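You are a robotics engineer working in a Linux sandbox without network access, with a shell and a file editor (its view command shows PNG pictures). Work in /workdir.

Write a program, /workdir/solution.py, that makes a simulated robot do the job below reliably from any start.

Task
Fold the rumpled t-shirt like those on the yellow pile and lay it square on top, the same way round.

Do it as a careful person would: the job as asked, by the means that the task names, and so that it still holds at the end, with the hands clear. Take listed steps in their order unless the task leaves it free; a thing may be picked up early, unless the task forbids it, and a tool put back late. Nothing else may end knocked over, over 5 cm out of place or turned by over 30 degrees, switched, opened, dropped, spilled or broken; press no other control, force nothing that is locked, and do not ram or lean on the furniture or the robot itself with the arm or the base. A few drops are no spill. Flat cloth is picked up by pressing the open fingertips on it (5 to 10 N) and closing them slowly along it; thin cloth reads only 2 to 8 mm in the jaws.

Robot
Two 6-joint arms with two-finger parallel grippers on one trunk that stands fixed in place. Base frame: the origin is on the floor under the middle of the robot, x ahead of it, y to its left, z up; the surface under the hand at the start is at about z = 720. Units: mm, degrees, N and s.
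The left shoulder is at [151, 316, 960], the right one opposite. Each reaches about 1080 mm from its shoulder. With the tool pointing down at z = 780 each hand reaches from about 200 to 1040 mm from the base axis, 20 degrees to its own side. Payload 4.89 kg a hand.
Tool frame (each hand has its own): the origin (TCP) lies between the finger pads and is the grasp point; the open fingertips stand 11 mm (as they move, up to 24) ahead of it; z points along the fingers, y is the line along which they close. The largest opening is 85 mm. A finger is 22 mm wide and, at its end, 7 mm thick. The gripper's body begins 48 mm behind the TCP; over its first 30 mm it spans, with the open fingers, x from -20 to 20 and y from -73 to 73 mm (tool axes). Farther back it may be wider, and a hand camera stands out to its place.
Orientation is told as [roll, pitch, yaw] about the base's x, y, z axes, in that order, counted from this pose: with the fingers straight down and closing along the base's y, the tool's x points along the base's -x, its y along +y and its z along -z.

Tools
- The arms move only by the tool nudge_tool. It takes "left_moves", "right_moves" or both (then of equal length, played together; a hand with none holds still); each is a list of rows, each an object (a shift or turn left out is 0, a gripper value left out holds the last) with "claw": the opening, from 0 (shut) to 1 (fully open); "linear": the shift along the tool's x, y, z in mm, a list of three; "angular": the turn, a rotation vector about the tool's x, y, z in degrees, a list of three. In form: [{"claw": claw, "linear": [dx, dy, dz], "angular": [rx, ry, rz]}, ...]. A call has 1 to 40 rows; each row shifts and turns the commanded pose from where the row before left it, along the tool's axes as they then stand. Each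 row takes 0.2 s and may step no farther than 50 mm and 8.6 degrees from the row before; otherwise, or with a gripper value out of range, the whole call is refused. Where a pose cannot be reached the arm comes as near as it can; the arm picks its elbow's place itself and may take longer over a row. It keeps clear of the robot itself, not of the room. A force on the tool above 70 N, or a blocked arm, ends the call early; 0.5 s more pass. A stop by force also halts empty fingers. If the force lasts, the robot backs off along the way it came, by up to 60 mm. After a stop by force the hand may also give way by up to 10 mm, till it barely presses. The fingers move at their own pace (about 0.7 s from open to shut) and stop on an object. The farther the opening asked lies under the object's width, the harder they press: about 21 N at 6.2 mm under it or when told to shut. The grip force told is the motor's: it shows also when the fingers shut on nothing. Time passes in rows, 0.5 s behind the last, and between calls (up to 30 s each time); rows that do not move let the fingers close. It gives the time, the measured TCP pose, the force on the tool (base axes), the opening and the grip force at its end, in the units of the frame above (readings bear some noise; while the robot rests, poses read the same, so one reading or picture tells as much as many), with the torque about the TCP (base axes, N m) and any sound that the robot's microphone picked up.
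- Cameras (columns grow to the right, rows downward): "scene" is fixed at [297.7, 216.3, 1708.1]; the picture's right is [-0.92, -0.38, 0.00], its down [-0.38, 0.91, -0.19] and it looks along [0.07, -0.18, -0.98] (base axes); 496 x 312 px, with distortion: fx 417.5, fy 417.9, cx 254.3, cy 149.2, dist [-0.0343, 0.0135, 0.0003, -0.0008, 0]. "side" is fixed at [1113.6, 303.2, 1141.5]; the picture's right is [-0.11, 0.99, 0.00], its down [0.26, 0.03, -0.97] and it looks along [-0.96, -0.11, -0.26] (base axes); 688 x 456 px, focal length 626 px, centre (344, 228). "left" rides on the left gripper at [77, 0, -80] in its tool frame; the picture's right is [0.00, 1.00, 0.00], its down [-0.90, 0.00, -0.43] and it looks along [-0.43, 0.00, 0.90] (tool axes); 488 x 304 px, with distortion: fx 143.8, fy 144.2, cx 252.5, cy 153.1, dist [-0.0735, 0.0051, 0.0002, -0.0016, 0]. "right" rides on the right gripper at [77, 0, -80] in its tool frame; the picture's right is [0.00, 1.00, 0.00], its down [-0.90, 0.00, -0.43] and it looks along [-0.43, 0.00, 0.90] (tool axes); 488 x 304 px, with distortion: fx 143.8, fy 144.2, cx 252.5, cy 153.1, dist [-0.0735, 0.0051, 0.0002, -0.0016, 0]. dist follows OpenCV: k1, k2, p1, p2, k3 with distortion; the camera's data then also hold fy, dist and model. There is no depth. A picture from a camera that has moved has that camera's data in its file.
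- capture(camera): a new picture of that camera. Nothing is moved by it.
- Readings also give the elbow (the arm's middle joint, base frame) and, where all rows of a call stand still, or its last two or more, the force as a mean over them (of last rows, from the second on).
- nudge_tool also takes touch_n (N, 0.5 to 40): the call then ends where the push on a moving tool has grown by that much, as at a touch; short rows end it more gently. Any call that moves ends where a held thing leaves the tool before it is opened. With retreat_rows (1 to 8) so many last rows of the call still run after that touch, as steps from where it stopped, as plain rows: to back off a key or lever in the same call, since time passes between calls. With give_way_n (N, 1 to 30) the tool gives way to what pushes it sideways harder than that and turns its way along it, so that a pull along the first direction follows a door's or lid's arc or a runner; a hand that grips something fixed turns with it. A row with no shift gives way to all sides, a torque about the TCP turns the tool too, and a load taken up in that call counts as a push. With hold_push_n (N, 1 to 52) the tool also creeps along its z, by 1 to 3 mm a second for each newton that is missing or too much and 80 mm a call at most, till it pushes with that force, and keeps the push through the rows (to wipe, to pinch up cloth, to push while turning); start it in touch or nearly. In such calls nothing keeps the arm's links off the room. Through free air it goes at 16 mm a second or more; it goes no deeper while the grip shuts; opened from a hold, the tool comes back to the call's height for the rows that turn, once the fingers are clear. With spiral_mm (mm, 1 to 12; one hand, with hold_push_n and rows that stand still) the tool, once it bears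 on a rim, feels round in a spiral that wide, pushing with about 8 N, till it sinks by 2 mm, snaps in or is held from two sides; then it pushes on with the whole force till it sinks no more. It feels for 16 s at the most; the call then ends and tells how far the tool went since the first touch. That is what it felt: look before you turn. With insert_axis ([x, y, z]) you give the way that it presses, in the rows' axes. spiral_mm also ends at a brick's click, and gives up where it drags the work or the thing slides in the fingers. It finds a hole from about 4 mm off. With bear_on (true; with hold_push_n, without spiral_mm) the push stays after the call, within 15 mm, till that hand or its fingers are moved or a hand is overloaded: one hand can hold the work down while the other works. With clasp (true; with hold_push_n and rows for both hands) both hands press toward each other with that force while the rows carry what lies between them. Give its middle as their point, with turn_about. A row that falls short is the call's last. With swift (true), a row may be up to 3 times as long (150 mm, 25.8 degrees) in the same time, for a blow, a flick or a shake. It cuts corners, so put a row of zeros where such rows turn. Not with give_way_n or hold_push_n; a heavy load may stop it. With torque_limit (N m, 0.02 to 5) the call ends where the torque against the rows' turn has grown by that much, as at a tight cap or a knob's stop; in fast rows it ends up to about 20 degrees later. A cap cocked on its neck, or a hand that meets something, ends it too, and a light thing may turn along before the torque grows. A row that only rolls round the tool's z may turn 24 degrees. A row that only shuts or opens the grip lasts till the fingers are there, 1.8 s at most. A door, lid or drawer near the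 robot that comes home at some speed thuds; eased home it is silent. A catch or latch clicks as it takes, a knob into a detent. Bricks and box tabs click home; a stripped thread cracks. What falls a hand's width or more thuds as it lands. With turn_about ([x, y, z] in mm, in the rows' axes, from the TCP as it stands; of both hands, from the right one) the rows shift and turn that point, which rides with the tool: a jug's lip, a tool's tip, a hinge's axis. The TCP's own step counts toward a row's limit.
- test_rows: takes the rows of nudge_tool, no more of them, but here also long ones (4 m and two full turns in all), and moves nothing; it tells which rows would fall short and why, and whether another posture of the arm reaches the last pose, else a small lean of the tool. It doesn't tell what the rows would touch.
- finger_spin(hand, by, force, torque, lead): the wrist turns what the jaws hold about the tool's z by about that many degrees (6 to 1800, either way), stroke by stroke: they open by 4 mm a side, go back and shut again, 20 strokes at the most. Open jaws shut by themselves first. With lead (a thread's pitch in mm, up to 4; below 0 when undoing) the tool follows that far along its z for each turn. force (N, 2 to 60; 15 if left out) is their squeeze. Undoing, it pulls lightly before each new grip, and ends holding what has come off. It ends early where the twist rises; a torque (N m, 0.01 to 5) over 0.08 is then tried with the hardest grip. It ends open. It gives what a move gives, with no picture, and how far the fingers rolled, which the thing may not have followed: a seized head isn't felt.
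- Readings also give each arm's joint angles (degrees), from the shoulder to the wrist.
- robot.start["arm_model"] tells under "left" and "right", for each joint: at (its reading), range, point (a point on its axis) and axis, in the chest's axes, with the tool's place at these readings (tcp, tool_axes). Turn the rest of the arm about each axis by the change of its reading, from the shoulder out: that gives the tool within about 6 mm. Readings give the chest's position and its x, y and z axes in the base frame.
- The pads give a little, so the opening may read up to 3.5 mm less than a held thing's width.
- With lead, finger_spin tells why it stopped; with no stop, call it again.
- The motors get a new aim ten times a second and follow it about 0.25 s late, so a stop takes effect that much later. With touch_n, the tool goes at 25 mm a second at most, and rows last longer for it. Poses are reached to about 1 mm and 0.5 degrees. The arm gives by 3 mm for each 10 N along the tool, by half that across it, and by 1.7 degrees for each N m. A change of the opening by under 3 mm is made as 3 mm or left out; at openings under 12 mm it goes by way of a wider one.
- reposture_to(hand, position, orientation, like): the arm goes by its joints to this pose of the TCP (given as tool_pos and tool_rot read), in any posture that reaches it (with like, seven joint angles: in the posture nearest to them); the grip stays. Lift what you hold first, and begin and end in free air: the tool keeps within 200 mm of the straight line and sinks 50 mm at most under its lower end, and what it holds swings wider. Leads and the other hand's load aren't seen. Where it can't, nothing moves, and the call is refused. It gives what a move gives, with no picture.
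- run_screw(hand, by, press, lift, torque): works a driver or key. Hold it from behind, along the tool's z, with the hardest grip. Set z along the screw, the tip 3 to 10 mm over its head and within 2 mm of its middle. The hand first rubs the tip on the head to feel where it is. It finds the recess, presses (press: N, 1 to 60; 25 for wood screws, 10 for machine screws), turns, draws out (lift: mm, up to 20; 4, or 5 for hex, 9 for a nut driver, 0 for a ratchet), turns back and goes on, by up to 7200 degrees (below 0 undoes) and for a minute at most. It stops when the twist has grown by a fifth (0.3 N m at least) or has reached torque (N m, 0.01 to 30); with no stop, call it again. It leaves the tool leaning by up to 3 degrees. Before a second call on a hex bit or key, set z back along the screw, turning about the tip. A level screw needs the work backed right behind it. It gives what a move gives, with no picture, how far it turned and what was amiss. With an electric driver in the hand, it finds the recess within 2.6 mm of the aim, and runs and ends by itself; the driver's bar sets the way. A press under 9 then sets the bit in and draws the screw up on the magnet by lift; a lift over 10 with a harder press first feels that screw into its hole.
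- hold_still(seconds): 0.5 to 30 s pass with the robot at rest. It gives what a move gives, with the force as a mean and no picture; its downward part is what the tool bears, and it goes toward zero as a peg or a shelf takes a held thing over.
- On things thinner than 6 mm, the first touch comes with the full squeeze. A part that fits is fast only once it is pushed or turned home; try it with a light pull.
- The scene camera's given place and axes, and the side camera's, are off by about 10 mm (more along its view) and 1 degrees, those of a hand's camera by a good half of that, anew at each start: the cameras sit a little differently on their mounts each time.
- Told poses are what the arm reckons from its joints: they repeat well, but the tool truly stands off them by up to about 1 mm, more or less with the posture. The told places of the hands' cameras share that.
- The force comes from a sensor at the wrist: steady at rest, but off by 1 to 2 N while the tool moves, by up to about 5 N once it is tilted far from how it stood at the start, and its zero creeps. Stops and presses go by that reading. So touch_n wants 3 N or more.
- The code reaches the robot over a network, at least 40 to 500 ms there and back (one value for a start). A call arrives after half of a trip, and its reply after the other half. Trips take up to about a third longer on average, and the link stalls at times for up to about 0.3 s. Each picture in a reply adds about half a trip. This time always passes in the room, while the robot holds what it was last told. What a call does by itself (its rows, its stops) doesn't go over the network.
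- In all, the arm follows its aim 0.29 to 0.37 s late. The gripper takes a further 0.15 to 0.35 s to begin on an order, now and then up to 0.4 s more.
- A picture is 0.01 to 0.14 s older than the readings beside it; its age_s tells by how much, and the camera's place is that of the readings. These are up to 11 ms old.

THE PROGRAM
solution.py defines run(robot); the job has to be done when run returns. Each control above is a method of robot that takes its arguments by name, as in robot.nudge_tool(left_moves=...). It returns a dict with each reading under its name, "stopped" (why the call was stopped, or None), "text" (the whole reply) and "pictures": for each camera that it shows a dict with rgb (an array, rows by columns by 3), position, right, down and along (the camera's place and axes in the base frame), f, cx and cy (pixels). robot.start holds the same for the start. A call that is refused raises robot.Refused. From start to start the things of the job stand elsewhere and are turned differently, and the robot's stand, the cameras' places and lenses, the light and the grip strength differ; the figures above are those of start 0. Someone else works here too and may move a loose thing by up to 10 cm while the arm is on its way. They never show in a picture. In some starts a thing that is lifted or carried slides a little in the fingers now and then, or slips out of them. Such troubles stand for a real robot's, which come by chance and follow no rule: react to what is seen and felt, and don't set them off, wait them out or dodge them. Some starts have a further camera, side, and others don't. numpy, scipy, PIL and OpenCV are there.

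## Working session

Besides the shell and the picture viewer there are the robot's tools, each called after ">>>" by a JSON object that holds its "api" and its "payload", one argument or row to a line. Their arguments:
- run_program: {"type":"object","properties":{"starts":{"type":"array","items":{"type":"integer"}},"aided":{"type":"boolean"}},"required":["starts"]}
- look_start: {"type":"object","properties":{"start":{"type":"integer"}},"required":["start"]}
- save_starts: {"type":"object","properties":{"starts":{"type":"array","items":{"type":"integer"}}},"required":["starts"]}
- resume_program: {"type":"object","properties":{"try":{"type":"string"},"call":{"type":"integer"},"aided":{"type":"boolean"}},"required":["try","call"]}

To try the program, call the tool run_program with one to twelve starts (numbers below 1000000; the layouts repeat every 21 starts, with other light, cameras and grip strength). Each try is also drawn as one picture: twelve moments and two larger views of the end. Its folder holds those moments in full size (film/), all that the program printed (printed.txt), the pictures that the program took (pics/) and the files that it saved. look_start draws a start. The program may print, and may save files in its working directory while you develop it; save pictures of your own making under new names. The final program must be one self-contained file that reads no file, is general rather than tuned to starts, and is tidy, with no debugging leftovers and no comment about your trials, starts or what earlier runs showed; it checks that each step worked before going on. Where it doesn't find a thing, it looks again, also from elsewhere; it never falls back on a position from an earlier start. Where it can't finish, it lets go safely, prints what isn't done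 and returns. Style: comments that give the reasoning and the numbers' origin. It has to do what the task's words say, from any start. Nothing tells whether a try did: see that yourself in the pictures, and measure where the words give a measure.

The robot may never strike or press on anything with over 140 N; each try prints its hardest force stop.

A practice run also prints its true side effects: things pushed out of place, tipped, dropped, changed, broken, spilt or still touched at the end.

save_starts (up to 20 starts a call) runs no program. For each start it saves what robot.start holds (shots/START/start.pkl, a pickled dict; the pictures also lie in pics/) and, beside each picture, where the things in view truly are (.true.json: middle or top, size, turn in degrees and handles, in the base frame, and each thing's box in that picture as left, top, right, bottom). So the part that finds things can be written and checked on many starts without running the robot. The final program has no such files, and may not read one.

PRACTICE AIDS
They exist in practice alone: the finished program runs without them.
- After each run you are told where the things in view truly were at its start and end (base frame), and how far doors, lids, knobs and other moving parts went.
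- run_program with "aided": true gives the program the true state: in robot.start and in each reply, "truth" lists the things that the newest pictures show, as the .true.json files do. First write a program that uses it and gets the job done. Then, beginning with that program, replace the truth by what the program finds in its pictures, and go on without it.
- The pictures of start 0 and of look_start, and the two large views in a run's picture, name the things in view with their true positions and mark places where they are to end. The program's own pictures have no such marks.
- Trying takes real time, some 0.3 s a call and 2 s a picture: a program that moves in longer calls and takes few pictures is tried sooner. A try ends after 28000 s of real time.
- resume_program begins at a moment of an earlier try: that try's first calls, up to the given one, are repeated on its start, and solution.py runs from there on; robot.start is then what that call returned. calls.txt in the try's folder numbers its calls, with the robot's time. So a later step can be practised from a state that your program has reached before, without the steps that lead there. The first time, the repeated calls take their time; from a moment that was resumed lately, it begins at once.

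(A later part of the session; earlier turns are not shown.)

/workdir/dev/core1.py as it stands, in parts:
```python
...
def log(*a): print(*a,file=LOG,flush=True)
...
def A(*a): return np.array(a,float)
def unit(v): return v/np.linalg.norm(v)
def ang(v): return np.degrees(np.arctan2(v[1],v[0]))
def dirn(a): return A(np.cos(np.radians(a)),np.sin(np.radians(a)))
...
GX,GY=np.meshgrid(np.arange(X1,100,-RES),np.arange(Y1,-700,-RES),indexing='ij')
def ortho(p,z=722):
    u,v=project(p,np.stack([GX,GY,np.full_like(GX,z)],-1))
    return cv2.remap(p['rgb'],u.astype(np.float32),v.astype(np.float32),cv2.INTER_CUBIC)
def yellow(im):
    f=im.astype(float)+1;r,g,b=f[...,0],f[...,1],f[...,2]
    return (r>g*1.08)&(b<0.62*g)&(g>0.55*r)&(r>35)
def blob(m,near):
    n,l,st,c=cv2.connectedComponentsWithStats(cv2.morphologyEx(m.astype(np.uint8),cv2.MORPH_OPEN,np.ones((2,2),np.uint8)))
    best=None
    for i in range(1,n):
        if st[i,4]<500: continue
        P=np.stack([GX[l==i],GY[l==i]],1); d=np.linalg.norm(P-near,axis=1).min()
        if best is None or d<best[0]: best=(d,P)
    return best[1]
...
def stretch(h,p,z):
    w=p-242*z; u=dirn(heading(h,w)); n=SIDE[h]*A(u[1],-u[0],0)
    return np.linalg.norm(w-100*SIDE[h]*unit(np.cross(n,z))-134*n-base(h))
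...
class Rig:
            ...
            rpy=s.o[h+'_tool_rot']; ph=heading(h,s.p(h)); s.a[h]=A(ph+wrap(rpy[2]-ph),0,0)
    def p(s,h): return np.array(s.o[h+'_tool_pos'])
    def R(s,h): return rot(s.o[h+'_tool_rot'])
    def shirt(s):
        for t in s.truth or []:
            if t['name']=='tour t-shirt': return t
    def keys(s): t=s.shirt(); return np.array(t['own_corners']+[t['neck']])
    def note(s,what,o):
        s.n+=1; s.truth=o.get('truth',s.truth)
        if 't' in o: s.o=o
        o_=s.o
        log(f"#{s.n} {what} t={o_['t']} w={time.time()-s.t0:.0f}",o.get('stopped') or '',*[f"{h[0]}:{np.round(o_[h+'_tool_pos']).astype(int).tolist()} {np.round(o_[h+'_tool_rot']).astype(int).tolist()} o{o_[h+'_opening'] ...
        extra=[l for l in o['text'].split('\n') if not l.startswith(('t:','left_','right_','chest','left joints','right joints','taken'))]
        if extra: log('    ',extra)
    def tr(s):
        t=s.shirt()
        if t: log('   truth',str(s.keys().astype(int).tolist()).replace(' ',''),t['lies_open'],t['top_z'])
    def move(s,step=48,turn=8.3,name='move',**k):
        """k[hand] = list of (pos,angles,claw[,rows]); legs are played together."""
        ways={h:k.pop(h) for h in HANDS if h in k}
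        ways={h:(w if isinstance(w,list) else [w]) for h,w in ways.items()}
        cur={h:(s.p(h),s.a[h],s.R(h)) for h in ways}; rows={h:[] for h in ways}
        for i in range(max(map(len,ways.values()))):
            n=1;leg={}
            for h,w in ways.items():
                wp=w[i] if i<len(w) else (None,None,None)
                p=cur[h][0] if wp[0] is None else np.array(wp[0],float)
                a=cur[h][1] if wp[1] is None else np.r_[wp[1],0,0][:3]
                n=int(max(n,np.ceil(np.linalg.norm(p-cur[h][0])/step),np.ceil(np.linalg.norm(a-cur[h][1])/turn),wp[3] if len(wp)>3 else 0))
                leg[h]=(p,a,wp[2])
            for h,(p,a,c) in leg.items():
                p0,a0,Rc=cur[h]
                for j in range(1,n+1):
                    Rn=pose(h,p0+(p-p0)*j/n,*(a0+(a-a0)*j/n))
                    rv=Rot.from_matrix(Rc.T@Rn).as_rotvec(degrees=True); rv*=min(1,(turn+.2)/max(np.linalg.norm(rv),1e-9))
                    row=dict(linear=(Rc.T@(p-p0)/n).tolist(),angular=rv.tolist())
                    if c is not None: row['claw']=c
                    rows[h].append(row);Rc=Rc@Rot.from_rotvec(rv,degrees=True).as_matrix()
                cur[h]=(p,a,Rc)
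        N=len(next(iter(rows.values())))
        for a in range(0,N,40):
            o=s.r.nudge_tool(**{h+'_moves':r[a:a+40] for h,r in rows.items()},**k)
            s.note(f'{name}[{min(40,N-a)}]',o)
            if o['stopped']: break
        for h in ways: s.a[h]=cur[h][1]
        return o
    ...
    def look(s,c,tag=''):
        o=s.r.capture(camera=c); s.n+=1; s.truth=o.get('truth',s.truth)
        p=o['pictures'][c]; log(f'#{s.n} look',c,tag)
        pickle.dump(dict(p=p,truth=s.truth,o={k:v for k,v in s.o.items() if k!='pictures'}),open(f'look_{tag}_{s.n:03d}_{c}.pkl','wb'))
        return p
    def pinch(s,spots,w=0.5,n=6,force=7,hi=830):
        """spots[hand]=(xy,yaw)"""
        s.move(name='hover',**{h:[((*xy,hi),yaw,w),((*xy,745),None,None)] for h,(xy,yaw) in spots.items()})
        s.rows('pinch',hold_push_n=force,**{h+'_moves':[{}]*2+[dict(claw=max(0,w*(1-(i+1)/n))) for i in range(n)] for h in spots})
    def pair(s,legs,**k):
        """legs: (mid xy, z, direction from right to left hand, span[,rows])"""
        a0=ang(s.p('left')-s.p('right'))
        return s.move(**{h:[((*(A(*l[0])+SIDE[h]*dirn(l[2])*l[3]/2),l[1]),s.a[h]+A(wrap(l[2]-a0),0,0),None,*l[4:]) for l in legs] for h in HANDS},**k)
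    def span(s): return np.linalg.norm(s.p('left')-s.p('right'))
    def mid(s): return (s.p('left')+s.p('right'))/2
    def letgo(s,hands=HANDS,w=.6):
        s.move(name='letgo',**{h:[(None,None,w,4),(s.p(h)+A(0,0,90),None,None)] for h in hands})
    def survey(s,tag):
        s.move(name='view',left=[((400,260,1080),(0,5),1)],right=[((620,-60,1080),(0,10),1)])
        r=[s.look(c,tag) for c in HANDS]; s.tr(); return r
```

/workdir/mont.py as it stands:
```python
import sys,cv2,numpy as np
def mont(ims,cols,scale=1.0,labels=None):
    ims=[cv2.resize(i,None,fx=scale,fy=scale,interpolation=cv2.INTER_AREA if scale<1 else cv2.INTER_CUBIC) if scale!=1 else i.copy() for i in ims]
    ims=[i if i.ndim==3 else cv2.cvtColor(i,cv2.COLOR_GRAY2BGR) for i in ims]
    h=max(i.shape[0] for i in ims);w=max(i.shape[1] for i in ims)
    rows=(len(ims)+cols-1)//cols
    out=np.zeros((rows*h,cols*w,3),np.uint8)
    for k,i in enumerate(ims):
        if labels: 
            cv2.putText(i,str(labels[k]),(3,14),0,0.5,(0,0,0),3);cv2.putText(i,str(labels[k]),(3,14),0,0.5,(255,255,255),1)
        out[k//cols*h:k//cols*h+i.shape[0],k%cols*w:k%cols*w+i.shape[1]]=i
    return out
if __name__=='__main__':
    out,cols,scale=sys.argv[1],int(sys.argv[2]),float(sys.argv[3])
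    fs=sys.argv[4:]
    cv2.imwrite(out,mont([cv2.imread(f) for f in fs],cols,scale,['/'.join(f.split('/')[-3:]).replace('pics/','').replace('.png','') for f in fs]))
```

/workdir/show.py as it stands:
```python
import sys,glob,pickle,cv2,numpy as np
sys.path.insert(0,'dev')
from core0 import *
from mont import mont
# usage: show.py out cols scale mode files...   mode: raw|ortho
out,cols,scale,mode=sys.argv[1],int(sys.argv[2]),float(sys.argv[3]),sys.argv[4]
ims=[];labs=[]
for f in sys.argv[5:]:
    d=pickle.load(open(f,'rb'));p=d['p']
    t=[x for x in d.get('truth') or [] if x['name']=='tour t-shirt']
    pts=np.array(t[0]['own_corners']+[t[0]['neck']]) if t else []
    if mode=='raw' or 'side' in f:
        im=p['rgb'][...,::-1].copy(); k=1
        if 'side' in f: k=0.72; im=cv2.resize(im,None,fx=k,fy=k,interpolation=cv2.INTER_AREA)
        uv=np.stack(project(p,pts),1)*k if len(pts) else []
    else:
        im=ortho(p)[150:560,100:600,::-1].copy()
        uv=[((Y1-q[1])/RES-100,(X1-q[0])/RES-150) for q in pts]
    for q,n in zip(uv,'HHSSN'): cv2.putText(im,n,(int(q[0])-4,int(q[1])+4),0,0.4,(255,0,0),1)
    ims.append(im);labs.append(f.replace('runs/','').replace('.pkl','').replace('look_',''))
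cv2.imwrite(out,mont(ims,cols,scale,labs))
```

```bash
cd /workdir; ls -la --time-style=full-iso runs/006*/solution.py runs/006*/log.txt | awk '{print $7,$9}' | cut -c1-8,19-; cat runs/006_start0/log.txt
```

```text
05:00:43 runs/006_start0/log.txt
04:46:56 runs/006_start0/solution.py
04:59:58 runs/006_start1/log.txt
04:46:55 runs/006_start1/solution.py
05:01:50 runs/006_start10/log.txt
04:46:07 runs/006_start10/solution.py
05:00:33 runs/006_start13/log.txt
04:46:48 runs/006_start13/solution.py
05:01:50 runs/006_start14/log.txt
04:46:09 runs/006_start14/solution.py
05:00:06 runs/006_start19/log.txt
04:46:50 runs/006_start19/solution.py
05:00:50 runs/006_start2/log.txt
04:46:10 runs/006_start2/solution.py
04:58:22 runs/006_start3/log.txt
04:46:54 runs/006_start3/solution.py
05:01:26 runs/006_start5/log.txt
04:46:09 runs/006_start5/solution.py
04:59:54 runs/006_start6/log.txt
04:46:09 runs/006_start6/solution.py
05:01:05 runs/006_start7/log.txt
04:46:55 runs/006_start7/solution.py
04:59:44 runs/006_start9/log.txt
04:46:09 runs/006_start9/solution.py
#1 move[11] t=3.0 w=8  l:[374,290,826] [0,0,0] o85.1 g0.1 F[0.0,0.5,0.8] r:[450,-349,1100] [0,0,0] o85.1 g0.0 F[0.0,0.6,-0.6]
#2 shut[1] t=4.6 w=24  l:[374,290,825] [0,0,0] o30.1 g0.9 F[0.2,0.9,0.4] r:[449,-349,1101] [0,0,0] o85.1 g0.1 F[0.1,0.7,-0.7]
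#3 move[20] t=9.4 w=78  l:[518,281,861] [0,0,0] o6.4 g9.2 F[0.6,-0.1,-0.1] r:[480,-101,999] [0,0,0] o85.1 g0.0 F[0.2,0.1,-0.8]
#4 look right a
   truth [[562,127,723],[492,188,752],[552,168,721],[507,22,730],[479,214,722]] 0.24 879.0
far [491.72661871  45.25659472] 253.56123520759238
#5 hover[13] t=13.0 w=114  l:[519,281,861] [0,0,0] o6.4 g9.2 F[0.1,-0.7,-0.3] r:[492,45,745] [0,0,90] o42.4 g0.1 F[0.3,0.5,1.8]
#6 pinch t=16.2 w=149  l:[518,281,861] [0,0,0] o6.4 g9.6 F[-0.1,-0.2,-0.1] r:[492,46,746] [0,0,90] o4.0 g20.6 F[1.3,0.1,6.1]
#7 open[31] t=23.2 w=225  l:[451,249,1000] [0,0,0] o85.1 g0.1 F[0.1,-0.2,-0.1] r:[522,-250,997] [0,0,90] o4.0 g21.8 F[-0.5,0.8,-0.3]
#8 look left b
   truth [[578,-62,722],[618,167,727],[500,27,721],[527,-275,975],[549,-198,746]] 0.29 988.0
far [588.54393305 154.86192469] 425.13937714589554
#9 hover[13] t=26.8 w=251  l:[589,155,746] [0,0,-90] o42.4 g0.5 F[0.1,-0.2,3.2] r:[522,-250,997] [0,0,90] o4.0 g20.6 F[0.7,0.7,-0.3]
#10 pinch t=31.7 w=294  l:[589,154,747] [0,0,-90] o3.5 g19.9 F[0.4,-0.6,6.2] r:[522,-250,997] [0,0,90] o4.0 g20.8 F[0.4,0.8,-0.2]
#11 move[10] t=34.5 w=323  l:[721,339,1098] [0,0,-81] o3.5 g19.5 F[-0.2,-0.8,-0.6] r:[720,-140,1100] [0,0,99] o4.0 g21.4 F[0.6,0.7,-0.7]
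#12 taut[2] t=37.8 w=348 stopped in row 2 (right hand): the force on the tool changed by as much as was asked; the commanded pose now lies on the row's line, as far along as the tool got l:[722,392,1098] [0,0,-81] o3.5 g19.6 F[0.4,-3.2,-0.3] r:[720,-192,1098] [0,0,100] o4.0 g21.1 F[-0.1,3.6,-0.2]
     ["stopped in row 2 (right hand): the force on the tool changed by as much as was asked; the commanded pose now lies on the row's line, as far along as the tool got"]
span 584.3038421917145
#13 look side c
   truth [[747,137,890],[733,398,1053],[709,213,794],[729,-215,1076],[717,-39,887]] 0.15 1090.0
#14 move[12] t=41.1 w=383  l:[333,387,763] [0,0,-80] o3.2 g19.3 F[0.7,-2.1,0.0] r:[330,-188,761] [0,0,100] o4.0 g20.5 F[0.8,3.1,-0.8]
     ["left hand out of reach, approached as far as the arm can: row 12 (row 12: the arm would meet the robot's body; short by 4.0 mm and 0.0 degrees)"]
#15 letgo[6] t=43.0 w=398  l:[332,387,853] [0,0,-80] o51.5 g0.0 F[0.1,-0.2,-0.2] r:[330,-188,851] [0,0,100] o51.2 g0.0 F[-0.1,-0.1,-1.3]
#16 view[13] t=46.4 w=401  l:[401,259,1080] [0,5,0] o85.1 g0.1 F[0.5,0.2,0.1] r:[621,-58,1079] [0,10,0] o85.1 g0.1 F[-0.5,-0.2,-1.1]
#17 look left d
#18 look right d
   truth [[525,120,739],[341,351,725],[589,211,724],[331,-215,730],[521,-57,722]] 0.56 750.0
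#19 hover[17] t=51.0 w=412 stopped in row 17 (right hand): the force on the tool passed its limit at 70 N (the readings are from after the stop); the commanded pose is now the measured one l:[578,191,760] [0,0,-122] o43.2 g0.1 F[-0.2,-0.5,0.7] r:[343,-196,761] [0,0,59] o42.4 g0.0 F[-0.2,0.6,-0.2]
     ['stops so far: 1, the hardest at 70 N', 'stopped in row 17 (right hand): the force on the tool passed its limit at 70 N (the readings are from after the stop); the commanded pose is now the measured one']
#20 pinch t=60.6 w=518  l:[579,192,746] [-1,0,-121] o2.4 g20.8 F[-0.8,0.3,7.1] r:[344,-195,749] [0,0,59] o1.9 g14.3 F[-1.0,2.2,6.1]
     ['stops so far: 1, the hardest at 70 N']
#21 move[15] t=64.4 w=559  l:[759,300,1138] [0,0,-90] o2.4 g20.6 F[0.3,-0.5,-0.5] r:[760,-100,1137] [0,0,90] o1.9 g15.2 F[0.2,0.7,-0.5]
     ['stops so far: 1, the hardest at 70 N']
#22 taut[2] t=68.3 w=586 stopped in row 2 (left hand): the force on the tool changed by as much as was asked; the commanded pose now lies on the row's line, as far along as the tool got l:[759,368,1137] [0,0,-90] o2.4 g20.7 F[0.3,-3.3,-0.3] r:[760,-168,1137] [0,0,90] o1.9 g14.7 F[0.3,3.4,-0.7]
     ['stops so far: 1, the hardest at 70 N', "stopped in row 2 (left hand): the force on the tool changed by as much as was asked; the commanded pose now lies on the row's line, as far along as the tool got"]
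span 536.9007915807165
#23 look side e
   truth [[757,-52,772],[753,267,754],[760,385,1105],[769,-189,1111],[773,99,1054]] 0.13 1124.0
#24 move[13] t=71.8 w=620  l:[332,365,758] [0,0,-90] o2.4 g20.6 F[0.3,-2.2,0.2] r:[330,-162,762] [0,0,90] o1.9 g15.0 F[0.9,3.3,0.2]
     ['stops so far: 1, the hardest at 70 N']
#25 letgo[6] t=74.7 w=639  l:[332,366,849] [0,0,-90] o51.2 g0.1 F[0.3,0.3,-0.5] r:[331,-162,851] [0,0,90] o51.2 g0.0 F[0.6,0.9,-0.7]
     ['stops so far: 1, the hardest at 70 N']
#26 view[11] t=78.6 w=643  l:[399,259,1080] [0,5,0] o85.1 g0.0 F[0.3,0.2,-0.2] r:[620,-60,1079] [0,10,0] o85.1 g0.1 F[-0.4,0.2,-0.6]
     ['stops so far: 1, the hardest at 70 N']
#27 look left f
#28 look right f
   truth [[668,-84,724],[661,263,729],[305,316,733],[320,-193,731],[387,56,726]] 0.74 749.0
#29 hover[14] t=82.5 w=650  l:[646,247,745] [0,0,-89] o43.2 g0.0 F[0.5,0.1,0.2] r:[654,-71,745] [0,0,92] o42.9 g0.2 F[0.8,0.8,0.4]
     ['stops so far: 1, the hardest at 70 N']
#30 pinch t=91.1 w=733  l:[647,247,746] [0,0,-89] o7.2 g6.4 F[-1.1,0.1,7.2] r:[654,-71,747] [0,0,91] o6.4 g3.5 F[-0.6,0.0,6.6]
     ['stops so far: 1, the hardest at 70 N']
#31 move[11] t=94.2 w=759  l:[758,225,1198] [0,0,-90] o6.1 g3.7 F[0.4,-0.4,-0.2] r:[758,-24,1196] [-10,-6,91] o3.2 g21.0 F[0.0,0.7,-0.5]
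     ['stops so far: 1, the hardest at 70 N']
#32 taut[2] t=97.7 w=782 stopped in row 2 (left hand): the held thing left the tool; the commanded pose is now the measured one l:[757,297,1197] [0,0,-90] o0.0 g17.5 F[0.3,0.1,0.0] r:[759,-96,1197] [-4,-2,90] o3.2 g20.6 F[0.7,0.8,-0.8]
     ['stops so far: 1, the hardest at 70 N', 'stopped in row 2 (left hand): the held thing left the tool; the commanded pose is now the measured one']
span 392.40327470600954
#33 look side g
   truth [[760,-103,1180],[741,5,869],[706,2,722],[751,-161,801],[756,-128,732]] 0.12 1187.0
#34 move[14] t=101.4 w=812  l:[298,292,778] [0,0,-90] o0.0 g17.3 F[0.6,0.3,0.3] r:[280,-92,761] [0,0,90] o3.2 g21.3 F[0.9,0.5,0.3]
     ["left hand out of reach, approached as far as the arm can: row 14 (row 14: the arm would meet the robot's body; short by 25.0 mm and 0.0 degrees)", 'stops so far: 1, the hardest at 70 N']
#35 letgo[6] t=104.3 w=822  l:[300,292,868] [0,0,-90] o51.5 g0.0 F[0.2,-0.1,-0.3] r:[280,-91,850] [0,0,90] o51.5 g0.1 F[0.1,0.6,-0.6]
     ['stops so far: 1, the hardest at 70 N']
#36 view[11] t=108.2 w=826  l:[399,259,1081] [0,5,0] o85.1 g0.1 F[0.6,0.2,0.1] r:[620,-61,1080] [0,10,0] o85.1 g0.1 F[0.3,0.9,-0.6]
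     ['stops so far: 1, the hardest at 70 N']
#37 look left h
#38 look right h
   truth [[276,-99,742],[514,-58,722],[722,20,721],[607,-150,759],[699,-124,732]] 0.34 788.0
```

```bash
cd /workdir; sed -i 's/from core0/from core1/' show.py; python3 show.py tmp/a.png 4 0.9 o runs/006_start*/look_d*right*;  python3 show.py tmp/b.png 4 0.9 o runs/006_start*/look_f*right*;  python3 show.py tmp/c.png 4 0.9 o runs/006_start*/look_h*right*; grep -h "passed its limit" runs/006*/log.txt | grep '^#' | sed 's/stopped.*measured one//' | cut -c1-200; grep  span runs/006*/log.txt | awk '{printf "%s %d  ", substr($1,10,7),$2; if (NR%3==0) print ""}'; grep -h "held thing" runs/006*/log.txt | grep '^#' | cut -c1-60; grep -h "pinch" runs/006*/log.txt | awk '{print $2,$7,$8,$9,$12,$13,$14}' | tail -24
```

```text
#19 hover[17] t=51.0 w=412  l:[578,191,760] [0,0,-122] o43.2 g0.1 F[-0.2,-0.5,0.7] r:[343,-196,761] [0,0,59] o42.4 g0.0 F[-0.2,0.6,-0.2]
#14 move[12] t=50.2 w=494  l:[374,391,802] [0,0,-81] o3.2 g22.5 F[-0.5,-2.7,-0.2] r:[383,-191,808] [-1,0,99] o3.5 g25.8 F[-2.9,4.4,10.7]
#19 hover[17] t=58.1 w=498  l:[590,186,798] [0,0,-123] o42.4 g0.1 F[-0.1,-0.8,1.3] r:[350,-195,802] [0,0,58] o42.4 g0.1 F[-1.4,-0.5,1.7]
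start0/ 584  start0/ 536  start0/ 392  
start1/ 578  start1/ 529  start1/ 350  
start10 592  start10 513  start10 351  
start13 590  start13 528  start13 345  
start14 620  start14 488  start14 341  
start19 596  start19 530  start19 355  
start2/ 585  start2/ 531  start2/ 356  
start3/ 590  start3/ 536  start3/ 351  
start5/ 584  start5/ 540  start5/ 347  
start6/ 589  start6/ 560  start6/ 332  
start7/ 594  start7/ 526  start7/ 354  
start9/ 578  start9/ 531  start9/ 348  
#32 taut[2] t=97.7 w=782 stopped in row 2 (left hand): the h
#11 move[13] t=45.1 w=442 stopped in row 13 (left hand): the
pinch o6.3 g6.3 F[-0.2,-0.5,-0.3] o6.3 g4.7 F[-0.3,0.5,7.1]
pinch o2.8 g44.9 F[0.2,-0.9,7.3] o3.5 g44.8 F[-0.3,0.5,-0.2]
pinch o3.1 g43.9 F[-1.6,0.4,7.5] o2.1 g45.2 F[-1.5,1.3,5.5]
pinch o3.1 g44.7 F[-1.1,0.3,6.8] o4.9 g6.9 F[-2.1,-0.6,6.5]
pinch o4.8 g43.6 F[0.5,0.0,-0.1] o3.2 g43.9 F[0.7,-1.2,6.7]
pinch o2.9 g43.9 F[1.6,-1.0,6.6] o3.2 g43.8 F[0.1,0.2,-0.3]
pinch o3.2 g44.0 F[-0.7,1.0,7.9] o2.0 g43.9 F[-0.9,-0.2,6.5]
pinch o3.2 g43.2 F[0.0,0.3,6.7] o2.9 g43.7 F[-1.7,-1.2,8.4]
pinch o6.4 g5.7 F[-0.5,0.1,-1.2] o2.8 g40.4 F[0.1,-0.6,8.9]
pinch o2.8 g41.2 F[0.8,-0.3,5.3] o2.8 g40.6 F[0.3,-0.1,-0.4]
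pinch o4.4 g6.5 F[-1.8,0.6,7.2] o2.4 g40.2 F[-1.9,0.8,7.0]
pinch o3.2 g40.4 F[-1.1,0.1,6.2] o3.2 g40.4 F[-1.4,-0.4,8.4]
pinch o6.8 g10.5 F[-0.1,0.0,-0.2] o7.2 g2.6 F[0.2,0.4,6.9]
pinch o4.4 g21.4 F[-1.8,0.4,7.4] o3.6 g22.4 F[0.1,0.4,-0.2]
pinch o0.0 g17.4 F[0.0,-0.5,0.3] o0.0 g17.6 F[0.4,-0.2,5.2]
pinch o8.4 g2.7 F[-1.2,-0.4,6.5] o7.2 g4.1 F[-1.0,-0.5,7.2]
pinch o5.0 g26.1 F[-0.1,0.2,-0.3] o5.9 g2.7 F[-0.6,0.6,8.1]
pinch o6.9 g2.7 F[-0.5,-1.2,8.8] o3.3 g25.8 F[0.3,-0.1,-0.8]
pinch o3.6 g26.2 F[-1.9,0.6,7.0] o2.6 g25.3 F[-1.1,0.3,6.4]
pinch o7.6 g3.8 F[-1.4,0.1,6.8] o2.6 g25.6 F[0.2,0.8,6.1]
pinch o4.5 g41.6 F[-0.5,-0.6,0.3] o3.5 g33.0 F[-1.1,-0.7,8.6]
pinch o2.6 g41.8 F[1.0,-0.1,5.6] o3.5 g32.8 F[-0.1,0.5,-0.3]
pinch o3.2 g16.2 F[-1.9,0.5,7.8] o1.9 g41.2 F[-0.2,0.3,8.1]
pinch o3.2 g42.0 F[-0.7,-0.2,7.1] o3.2 g38.3 F[-0.3,-0.3,6.5]
```

View /workdir/tmp/a.png

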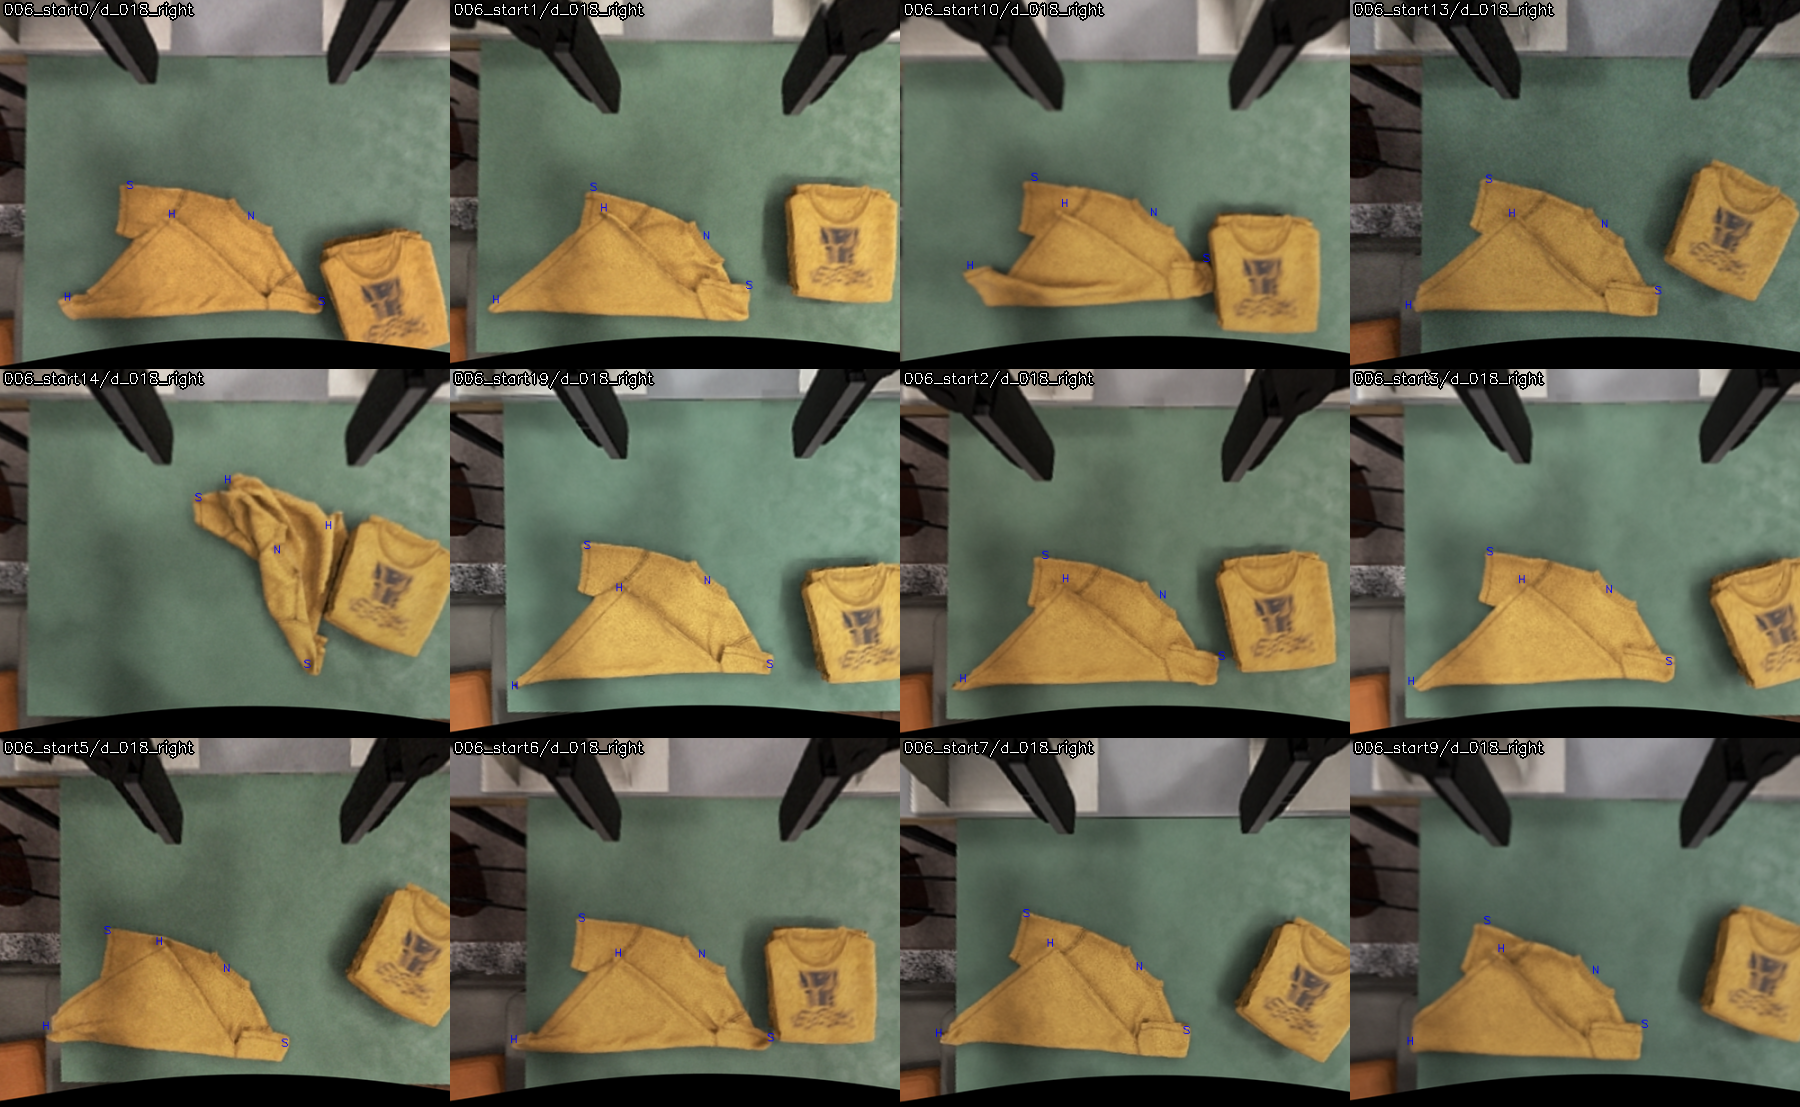

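View /workdir/tmp/b.png

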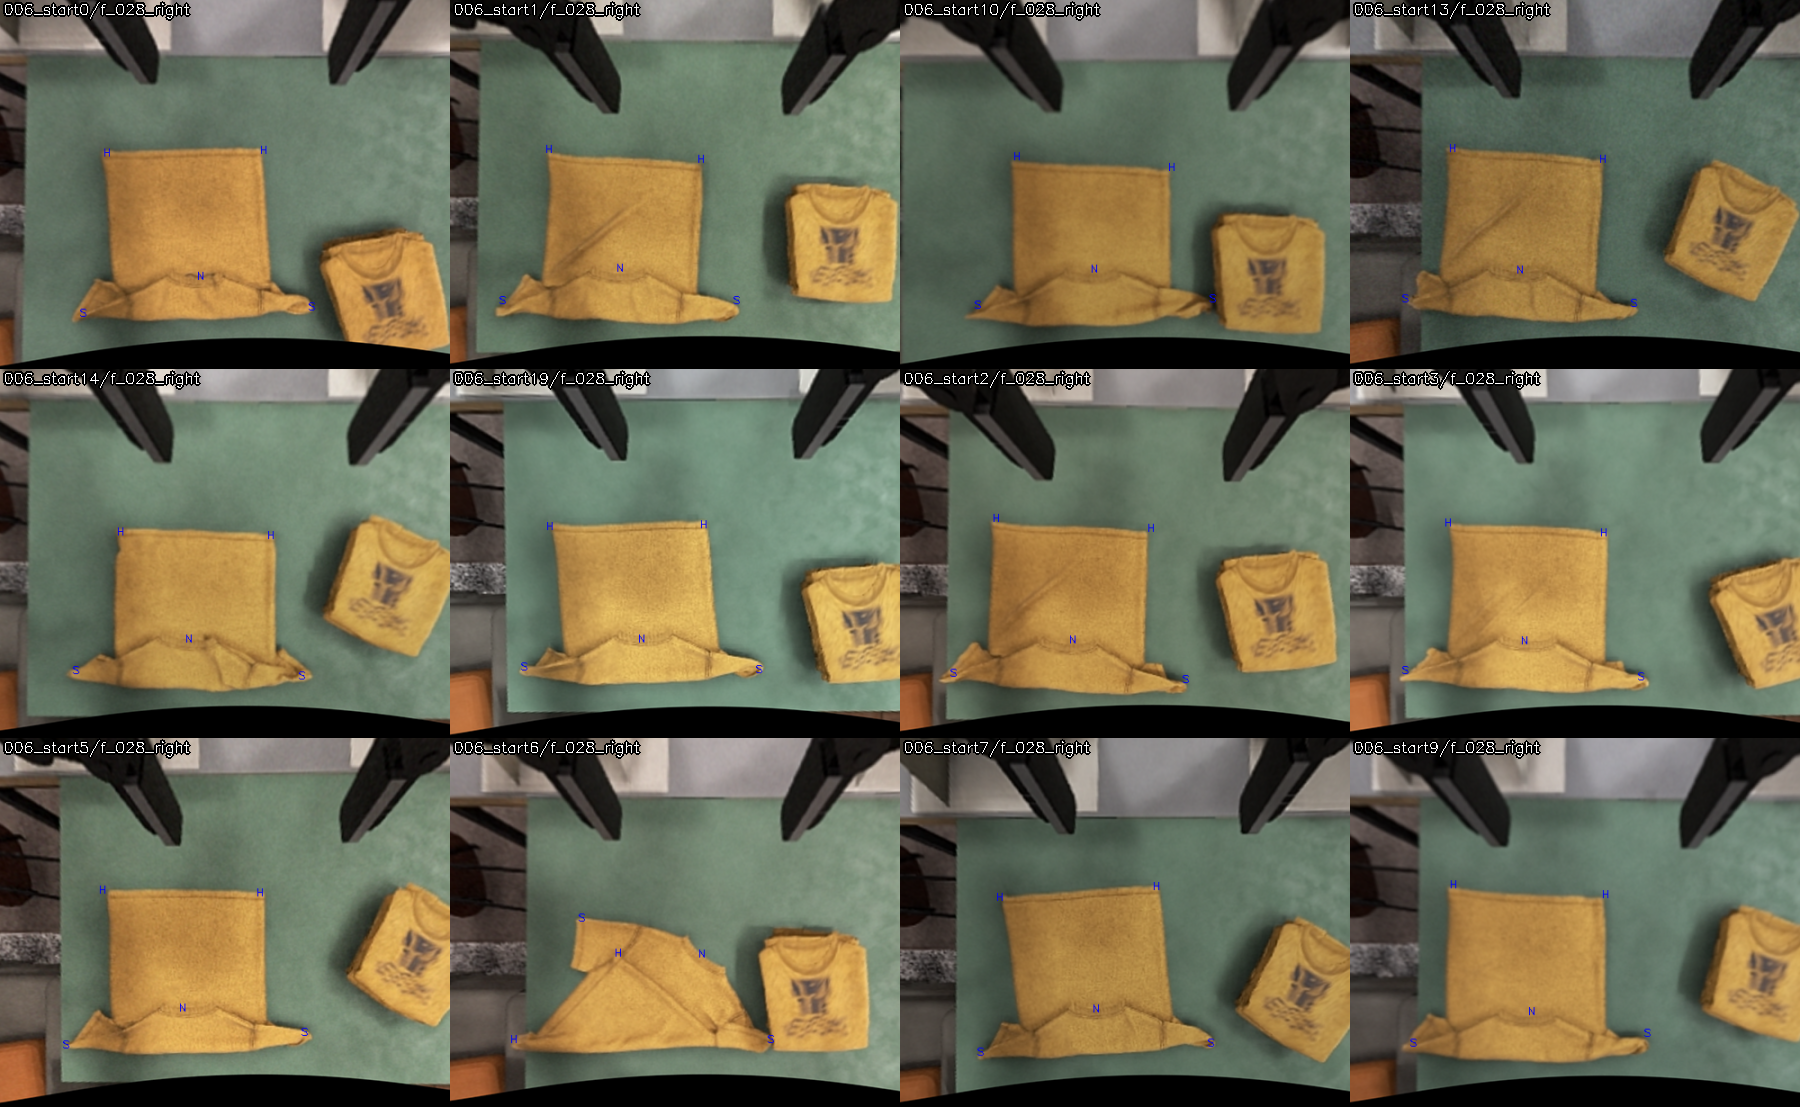

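View /workdir/tmp/c.png

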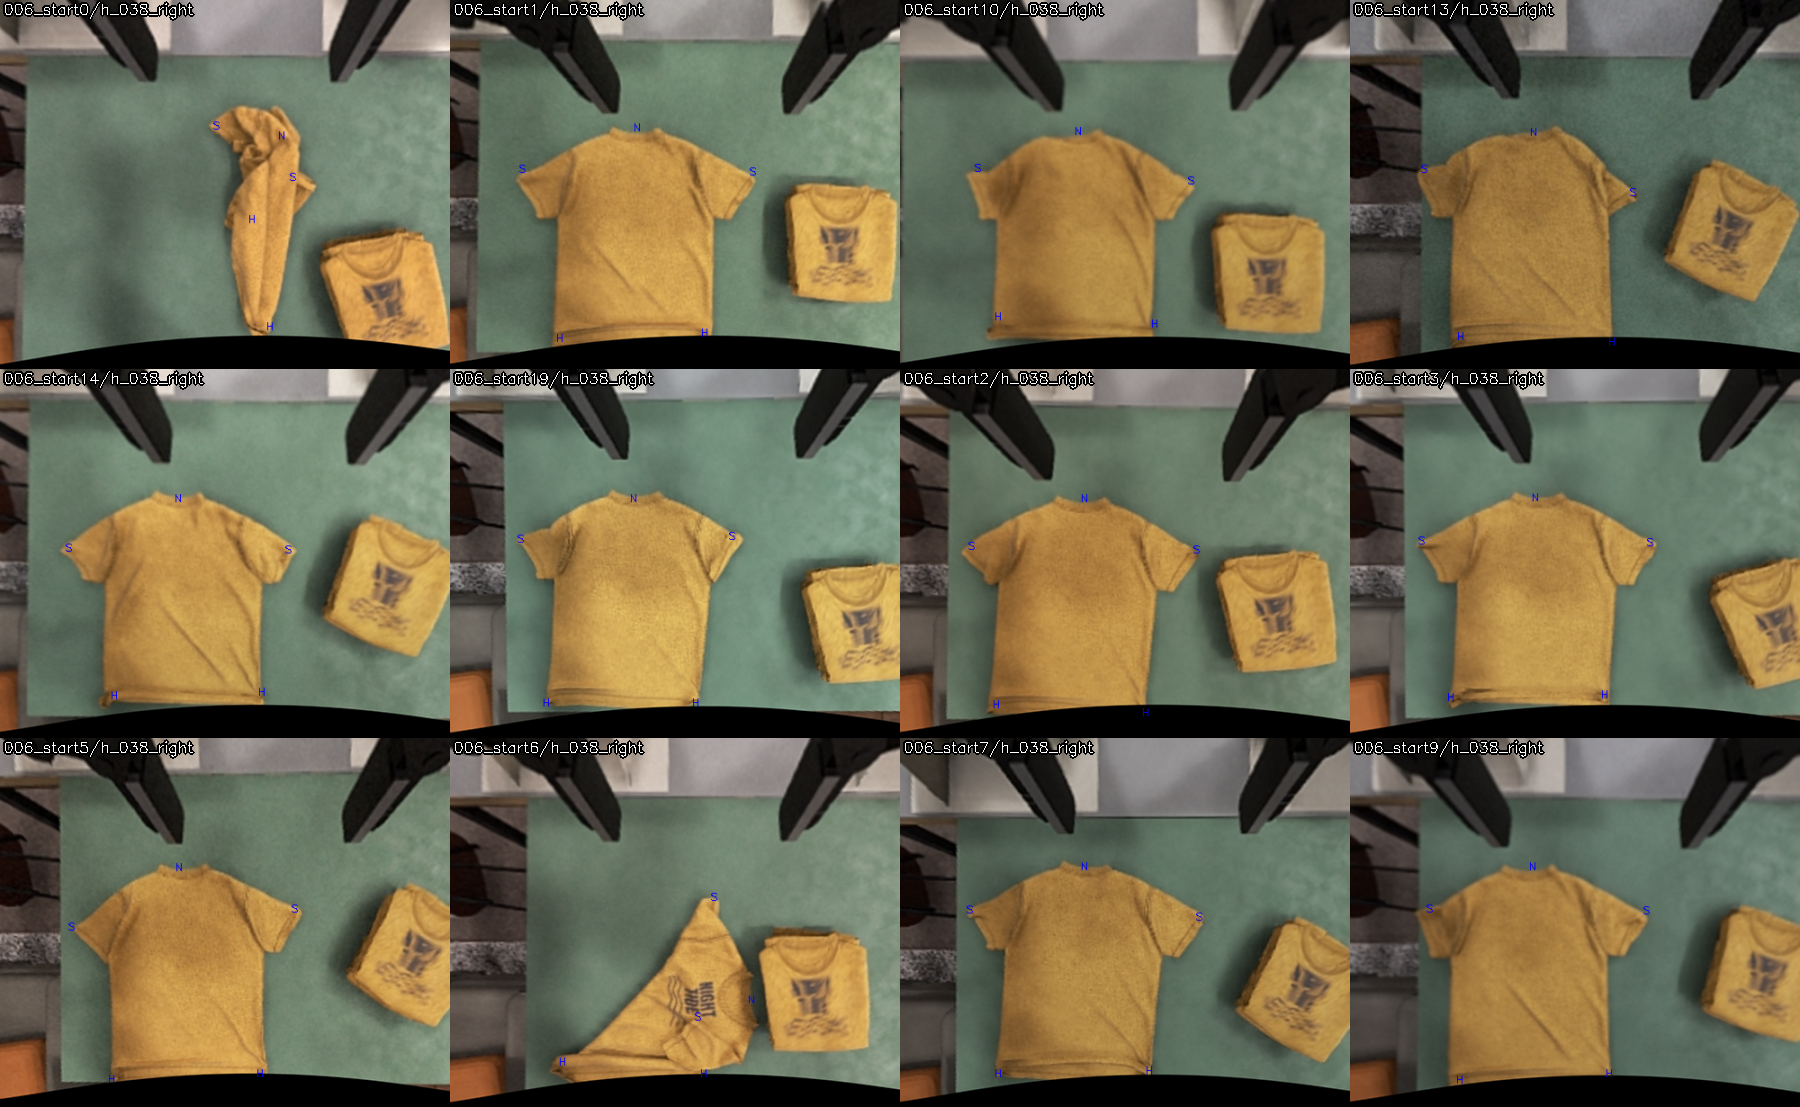

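```bash
cd /workdir; python3 - <<'E'
s=open('dev/core1.py').read()
# positions are those of the shut fingertips from here on
s=s.replace("def p(s,h): return np.array(s.o[h+'_tool_pos'])","def p(s,h): return np.array(s.o[h+'_tool_pos'])+24*s.R(h)[:,2]")
s=s.replace("w=p-242*z;","w=p-266*z;")
s=s.replace("row=dict(linear=(Rc.T@(p-p0)/n).tolist(),angular=rv.tolist())","Rn=Rc@Rot.from_rotvec(rv,degrees=True).as_matrix()\n                    row=dict(linear=(Rc.T@((p-p0)/n-24*(Rn[:,2]-Rc[:,2]))).tolist(),angular=rv.tolist())")
s=s.replace("step=48","step=46").replace("hi=830","hi=800").replace("((*xy,745),None,None)","((*xy,722),None,None)")
s=s.replace("left=[((400,260,1080),(0,5),1)],right=[((620,-60,1080),(0,10),1)])\n        r=[s.look(c,tag) for c in HANDS]","left=[((350,520,1000),(0,0),1)],right=[((590,60,1060),(0,10),1)])\n        r=s.look('right',tag)")
s=s.replace("if not l.startswith(('t:',","if not l.startswith(('stop','t:',").replace("o.get('stopped') or ''","(o.get('stopped') or '')[:75]")
open('dev/core1.py','w').write(s)
E
cat > dev/e3.py <<'E'
VAR={374:(0,0),443:(1,0),391:(2,0),361:(3,0),449:(0,1),353:(1,1),375:(2,1),400:(3,1),370:(0,2),478:(1,2)}
YC=115
def tip(b,h,holder,tag):
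    p=b.look(h,tag); b.tr()
    m=yellow(ortho(p))&(GY>-170)&(GY<380)&(GX>200)&(GX<850)
    P=blob(m,A(520,130)); d=np.linalg.norm(P-b.p(holder)[:2],axis=1); far=P[d>d.max()-25].mean(0); log('far',far,d.max())
    return far
def taut(b,hi):
    m=b.mid(); a=ang(b.p('left')-b.p('right'))
    b.pair([(m[:2],m[2],a,hi)],touch_n=3,name='taut'); log('span',b.span())
def take(b,P,Q,inset,off=A(0,0),**k):
    if P[1]<Q[1]: P,Q=Q,P
    u=unit(P-Q); a=ang(u)
    b.pinch({'left':(P-u*inset+off,a-180),'right':(Q+u*inset+off,a)},**k)
def fold(b,src,dst,d,w,roll,lift=0.7,zend=730):
    """src,dst by hand; d = direction of the fold's travel"""
    line=ang(src['left']-src['right']); yaw={}
    for h in HANDS:
        want=line-180 if h=='left' else line
        yaw[h]=want+(ang(d)-90-want+90)%180-90
    b.pinch({h:(src[h],yaw[h]) for h in HANDS},w=w)
    ways={}
    for h in HANDS:
        r=np.linalg.norm(dst[h]-src[h])/2; sg=-np.sign(dirn(yaw[h]+90)@d)
        ways[h]=[((*(src[h]+(dst[h]-src[h])*(1-np.cos(t))/2),722+(zend-722)*t/np.pi+lift*r*np.sin(t)),(yaw[h],0,sg*roll*t/np.pi),None) for t in np.linspace(0,np.pi,9)[1:]]
    b.move(name='fold',step=35,**ways)
    b.move(name='letgo',**{h:[(None,None,.25,4),(b.p(h)+A(*(d*25),8),None,None,2),(b.p(h)+A(*(d*35),90),(yaw[h],0,0),None)] for h in HANDS})
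def close(b,c,tag,z=900):
    b.move(name='view',left=[((350,520,1000),(0,0),1)],right=[((c[0]+20,c[1],z),(0,15),1)])
    b.look('right',tag); b.tr()
def run(robot):
    b=Rig(robot); t=b.shirt(); c=A(*t['centre'])
    if int(c[0]) not in VAR:
        for p in [(700,-100,1100),(850,-100,1000),(900,-100,950)]:
            b.move(left=[((400,500,1050),0,1)],right=[(p,0,1)]); b.look('right','x'); log(b.truth)
        return
    fin,sv=VAR[int(c[0])]; log('variant',fin,sv)
    b.move(right=[((400,-300,1050),0,1)]); b.look('right','p')
    pile=[x for x in b.truth if x['name'].startswith('folded')][0]; log(pile)
    b.move(right=[((c[0],c[1],930),0,1),((c[0],c[1],800),0,1)],left=[((400,520,1050),0,1)])
    b.move(name='shut',right=(None,None,0,3))
    b.move(right=[((c[0],c[1],980),None,None),((520,250,1045),None,None),((520,-70,840),None,None)],left=[(None,None,None),(None,None,None),((480,280,980),0,None)])
    far=tip(b,'left','right','a')
    b.pinch({'left':(far,-90)})
    b.move(name='open',right=[(None,None,1,3),((450,-300,1000),None,None),(None,None,None),((400,-400,1000),None,None),((480,-30,980),0,None)],left=[(None,None,None),(b.p('left')+A(0,0,150),None,None),((520,100,1180),None,None),((520,0,1280),None,None),((520,450,980),None,None)])
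    far=tip(b,'right','left','b')
    b.pinch({'right':(far,90)})
    b.pair([((480,180),1000,90,440),((420,YC),1080,90,540)])
    taut(b,620); L=b.span()
    b.pair([((520,YC-30),990,90,L-10),((740,YC-30),735,90,L-10)])
    b.letgo(); b.survey('d')
    K=b.keys()[:,:2]; take(b,K[2],K[3],22)
    m=b.mid(); a=ang(b.p('left')-b.p('right'))
    b.pair([(m[:2],900,a,b.span()),((650,YC),1080,90,440),((760,YC),1115,90,490)])
    taut(b,560); L=b.span()
    b.pair([((660,YC),1035,90,L-10),((350,YC),735,90,L-10)])
    b.letgo(); b.survey('f')
    K=b.keys()[:,:2]; take(b,K[0],K[1],15,unit(K[4]-(K[0]+K[1])/2)*10)
    m=b.mid(); a=ang(b.p('left')-b.p('right'))
    b.pair([(m[:2]-A(80,0),900,a,b.span()),((350,YC),1190,90,320)])
    taut(b,380); L=b.span()
    b.pair([((440,YC),1110,90,L-8),((750,YC),735,90,L-8)])
    b.letgo(); b.survey('h')
    K=b.keys()[:,:2]; O=(K[0]+K[1])/2; U=unit(K[4]-O); V=A(U[1],-U[0]); O=K[4]-U*472
    W=lambda u,v: O+U*u+V*v
    inset,w,roll=[(10,.5,0),(10,.4,35),(2,.45,20)][sv]
    for sg in (-1,1):
        S=K[2] if (K[2]-O)@V*sg>0 else K[3]; su,sv_=(S-O)@U,(S-O)@V*sg
        H=K[0] if (K[0]-O)@V*sg>0 else K[1]; hv=(H-O)@V*sg
        near='left' if V[1]*sg>0 else 'right'; farh='right' if near=='left' else 'left'
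        su-=3; sv_-=inset+12; hv-=inset
        fold(b,{near:W(su,sg*sv_),farh:W(22,sg*hv)},{near:W(su,sg*(222-sv_)),farh:W(22,sg*(222-hv))},-sg*V,w,roll)
        b.survey('s%d'%(sg+1))
    if fin in (0,3):
        fold(b,{'left':W(inset,88),'right':W(inset,-88)},{'left':W(465-inset,88),'right':W(465-inset,-88)},U,w,roll,zend=738)
    elif fin==1:
        fold(b,{'left':W(455-inset,88),'right':W(455-inset,-88)},{'left':W(25+inset,88),'right':W(25+inset,-88)},-U,w,roll,zend=738)
    if fin!=2: close(b,W(240,0)+U*(120 if fin!=1 else -120),'k')
    C=A(*pile['centre'][:2]); th=pile['yaw']+90; T=dirn(th); zt=784
    if fin==0:
        take(b,W(250,85),W(250,-85),0,w=.55); m=b.mid()
        b.pair([(m[:2]+U*60,860,ang(V),172),(m[:2]+U*150,1050,ang(V),175),(C+T*170,1045,th+90,175),(C+T*60,zt+170,th+90,175),(C-T*108,zt+8,th+90,175)],step=40)
    elif fin==3:
        take(b,W(445,85),W(445,-85),0,w=.6); m=b.mid()
        b.pair([(m[:2]-U*60,860,ang(V),172),(m[:2]-U*100,1050,ang(V),175),(C-T*130,1030,th+90,175),(C-T*50,zt+170,th+90,175),(C+T*90,zt+8,th+90,175)],step=40)
    elif fin==1:
        take(b,W(35,85),W(35,-85),0,w=.6); m=b.mid()
        b.pair([(m[:2]+U*60,860,ang(V),172),(m[:2]+U*100,1050,ang(V),175),(C-T*130,1030,th+90,175),(C-T*50,zt+170,th+90,175),(C+T*90,zt+8,th+90,175)],step=40)
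    else:
        take(b,W(445,85),W(445,-85),0,w=.5); m=b.mid()
        b.pair([(m[:2]-U*60,860,ang(V),172),(m[:2]-U*300,1250,ang(V),175),(C+T*140,1250,th+90,175),(C+T*60,zt+380,th+90,175),(C-T*120,zt+215,th+90,175),(C-T*20,zt+160,th+90,175),(C+T*90,zt+12,th+90,175)],step=40)
    b.look('side','m')
    b.letgo(w=.35)
    close(b,C,'z',960); b.look('side','z')
    b.move(right=[((C[0],C[1]+200,830),(0,0,-45),1)]); b.look('right','y')
E
cat dev/core1.py dev/e3.py > solution.py
```

```text
(no output)
```

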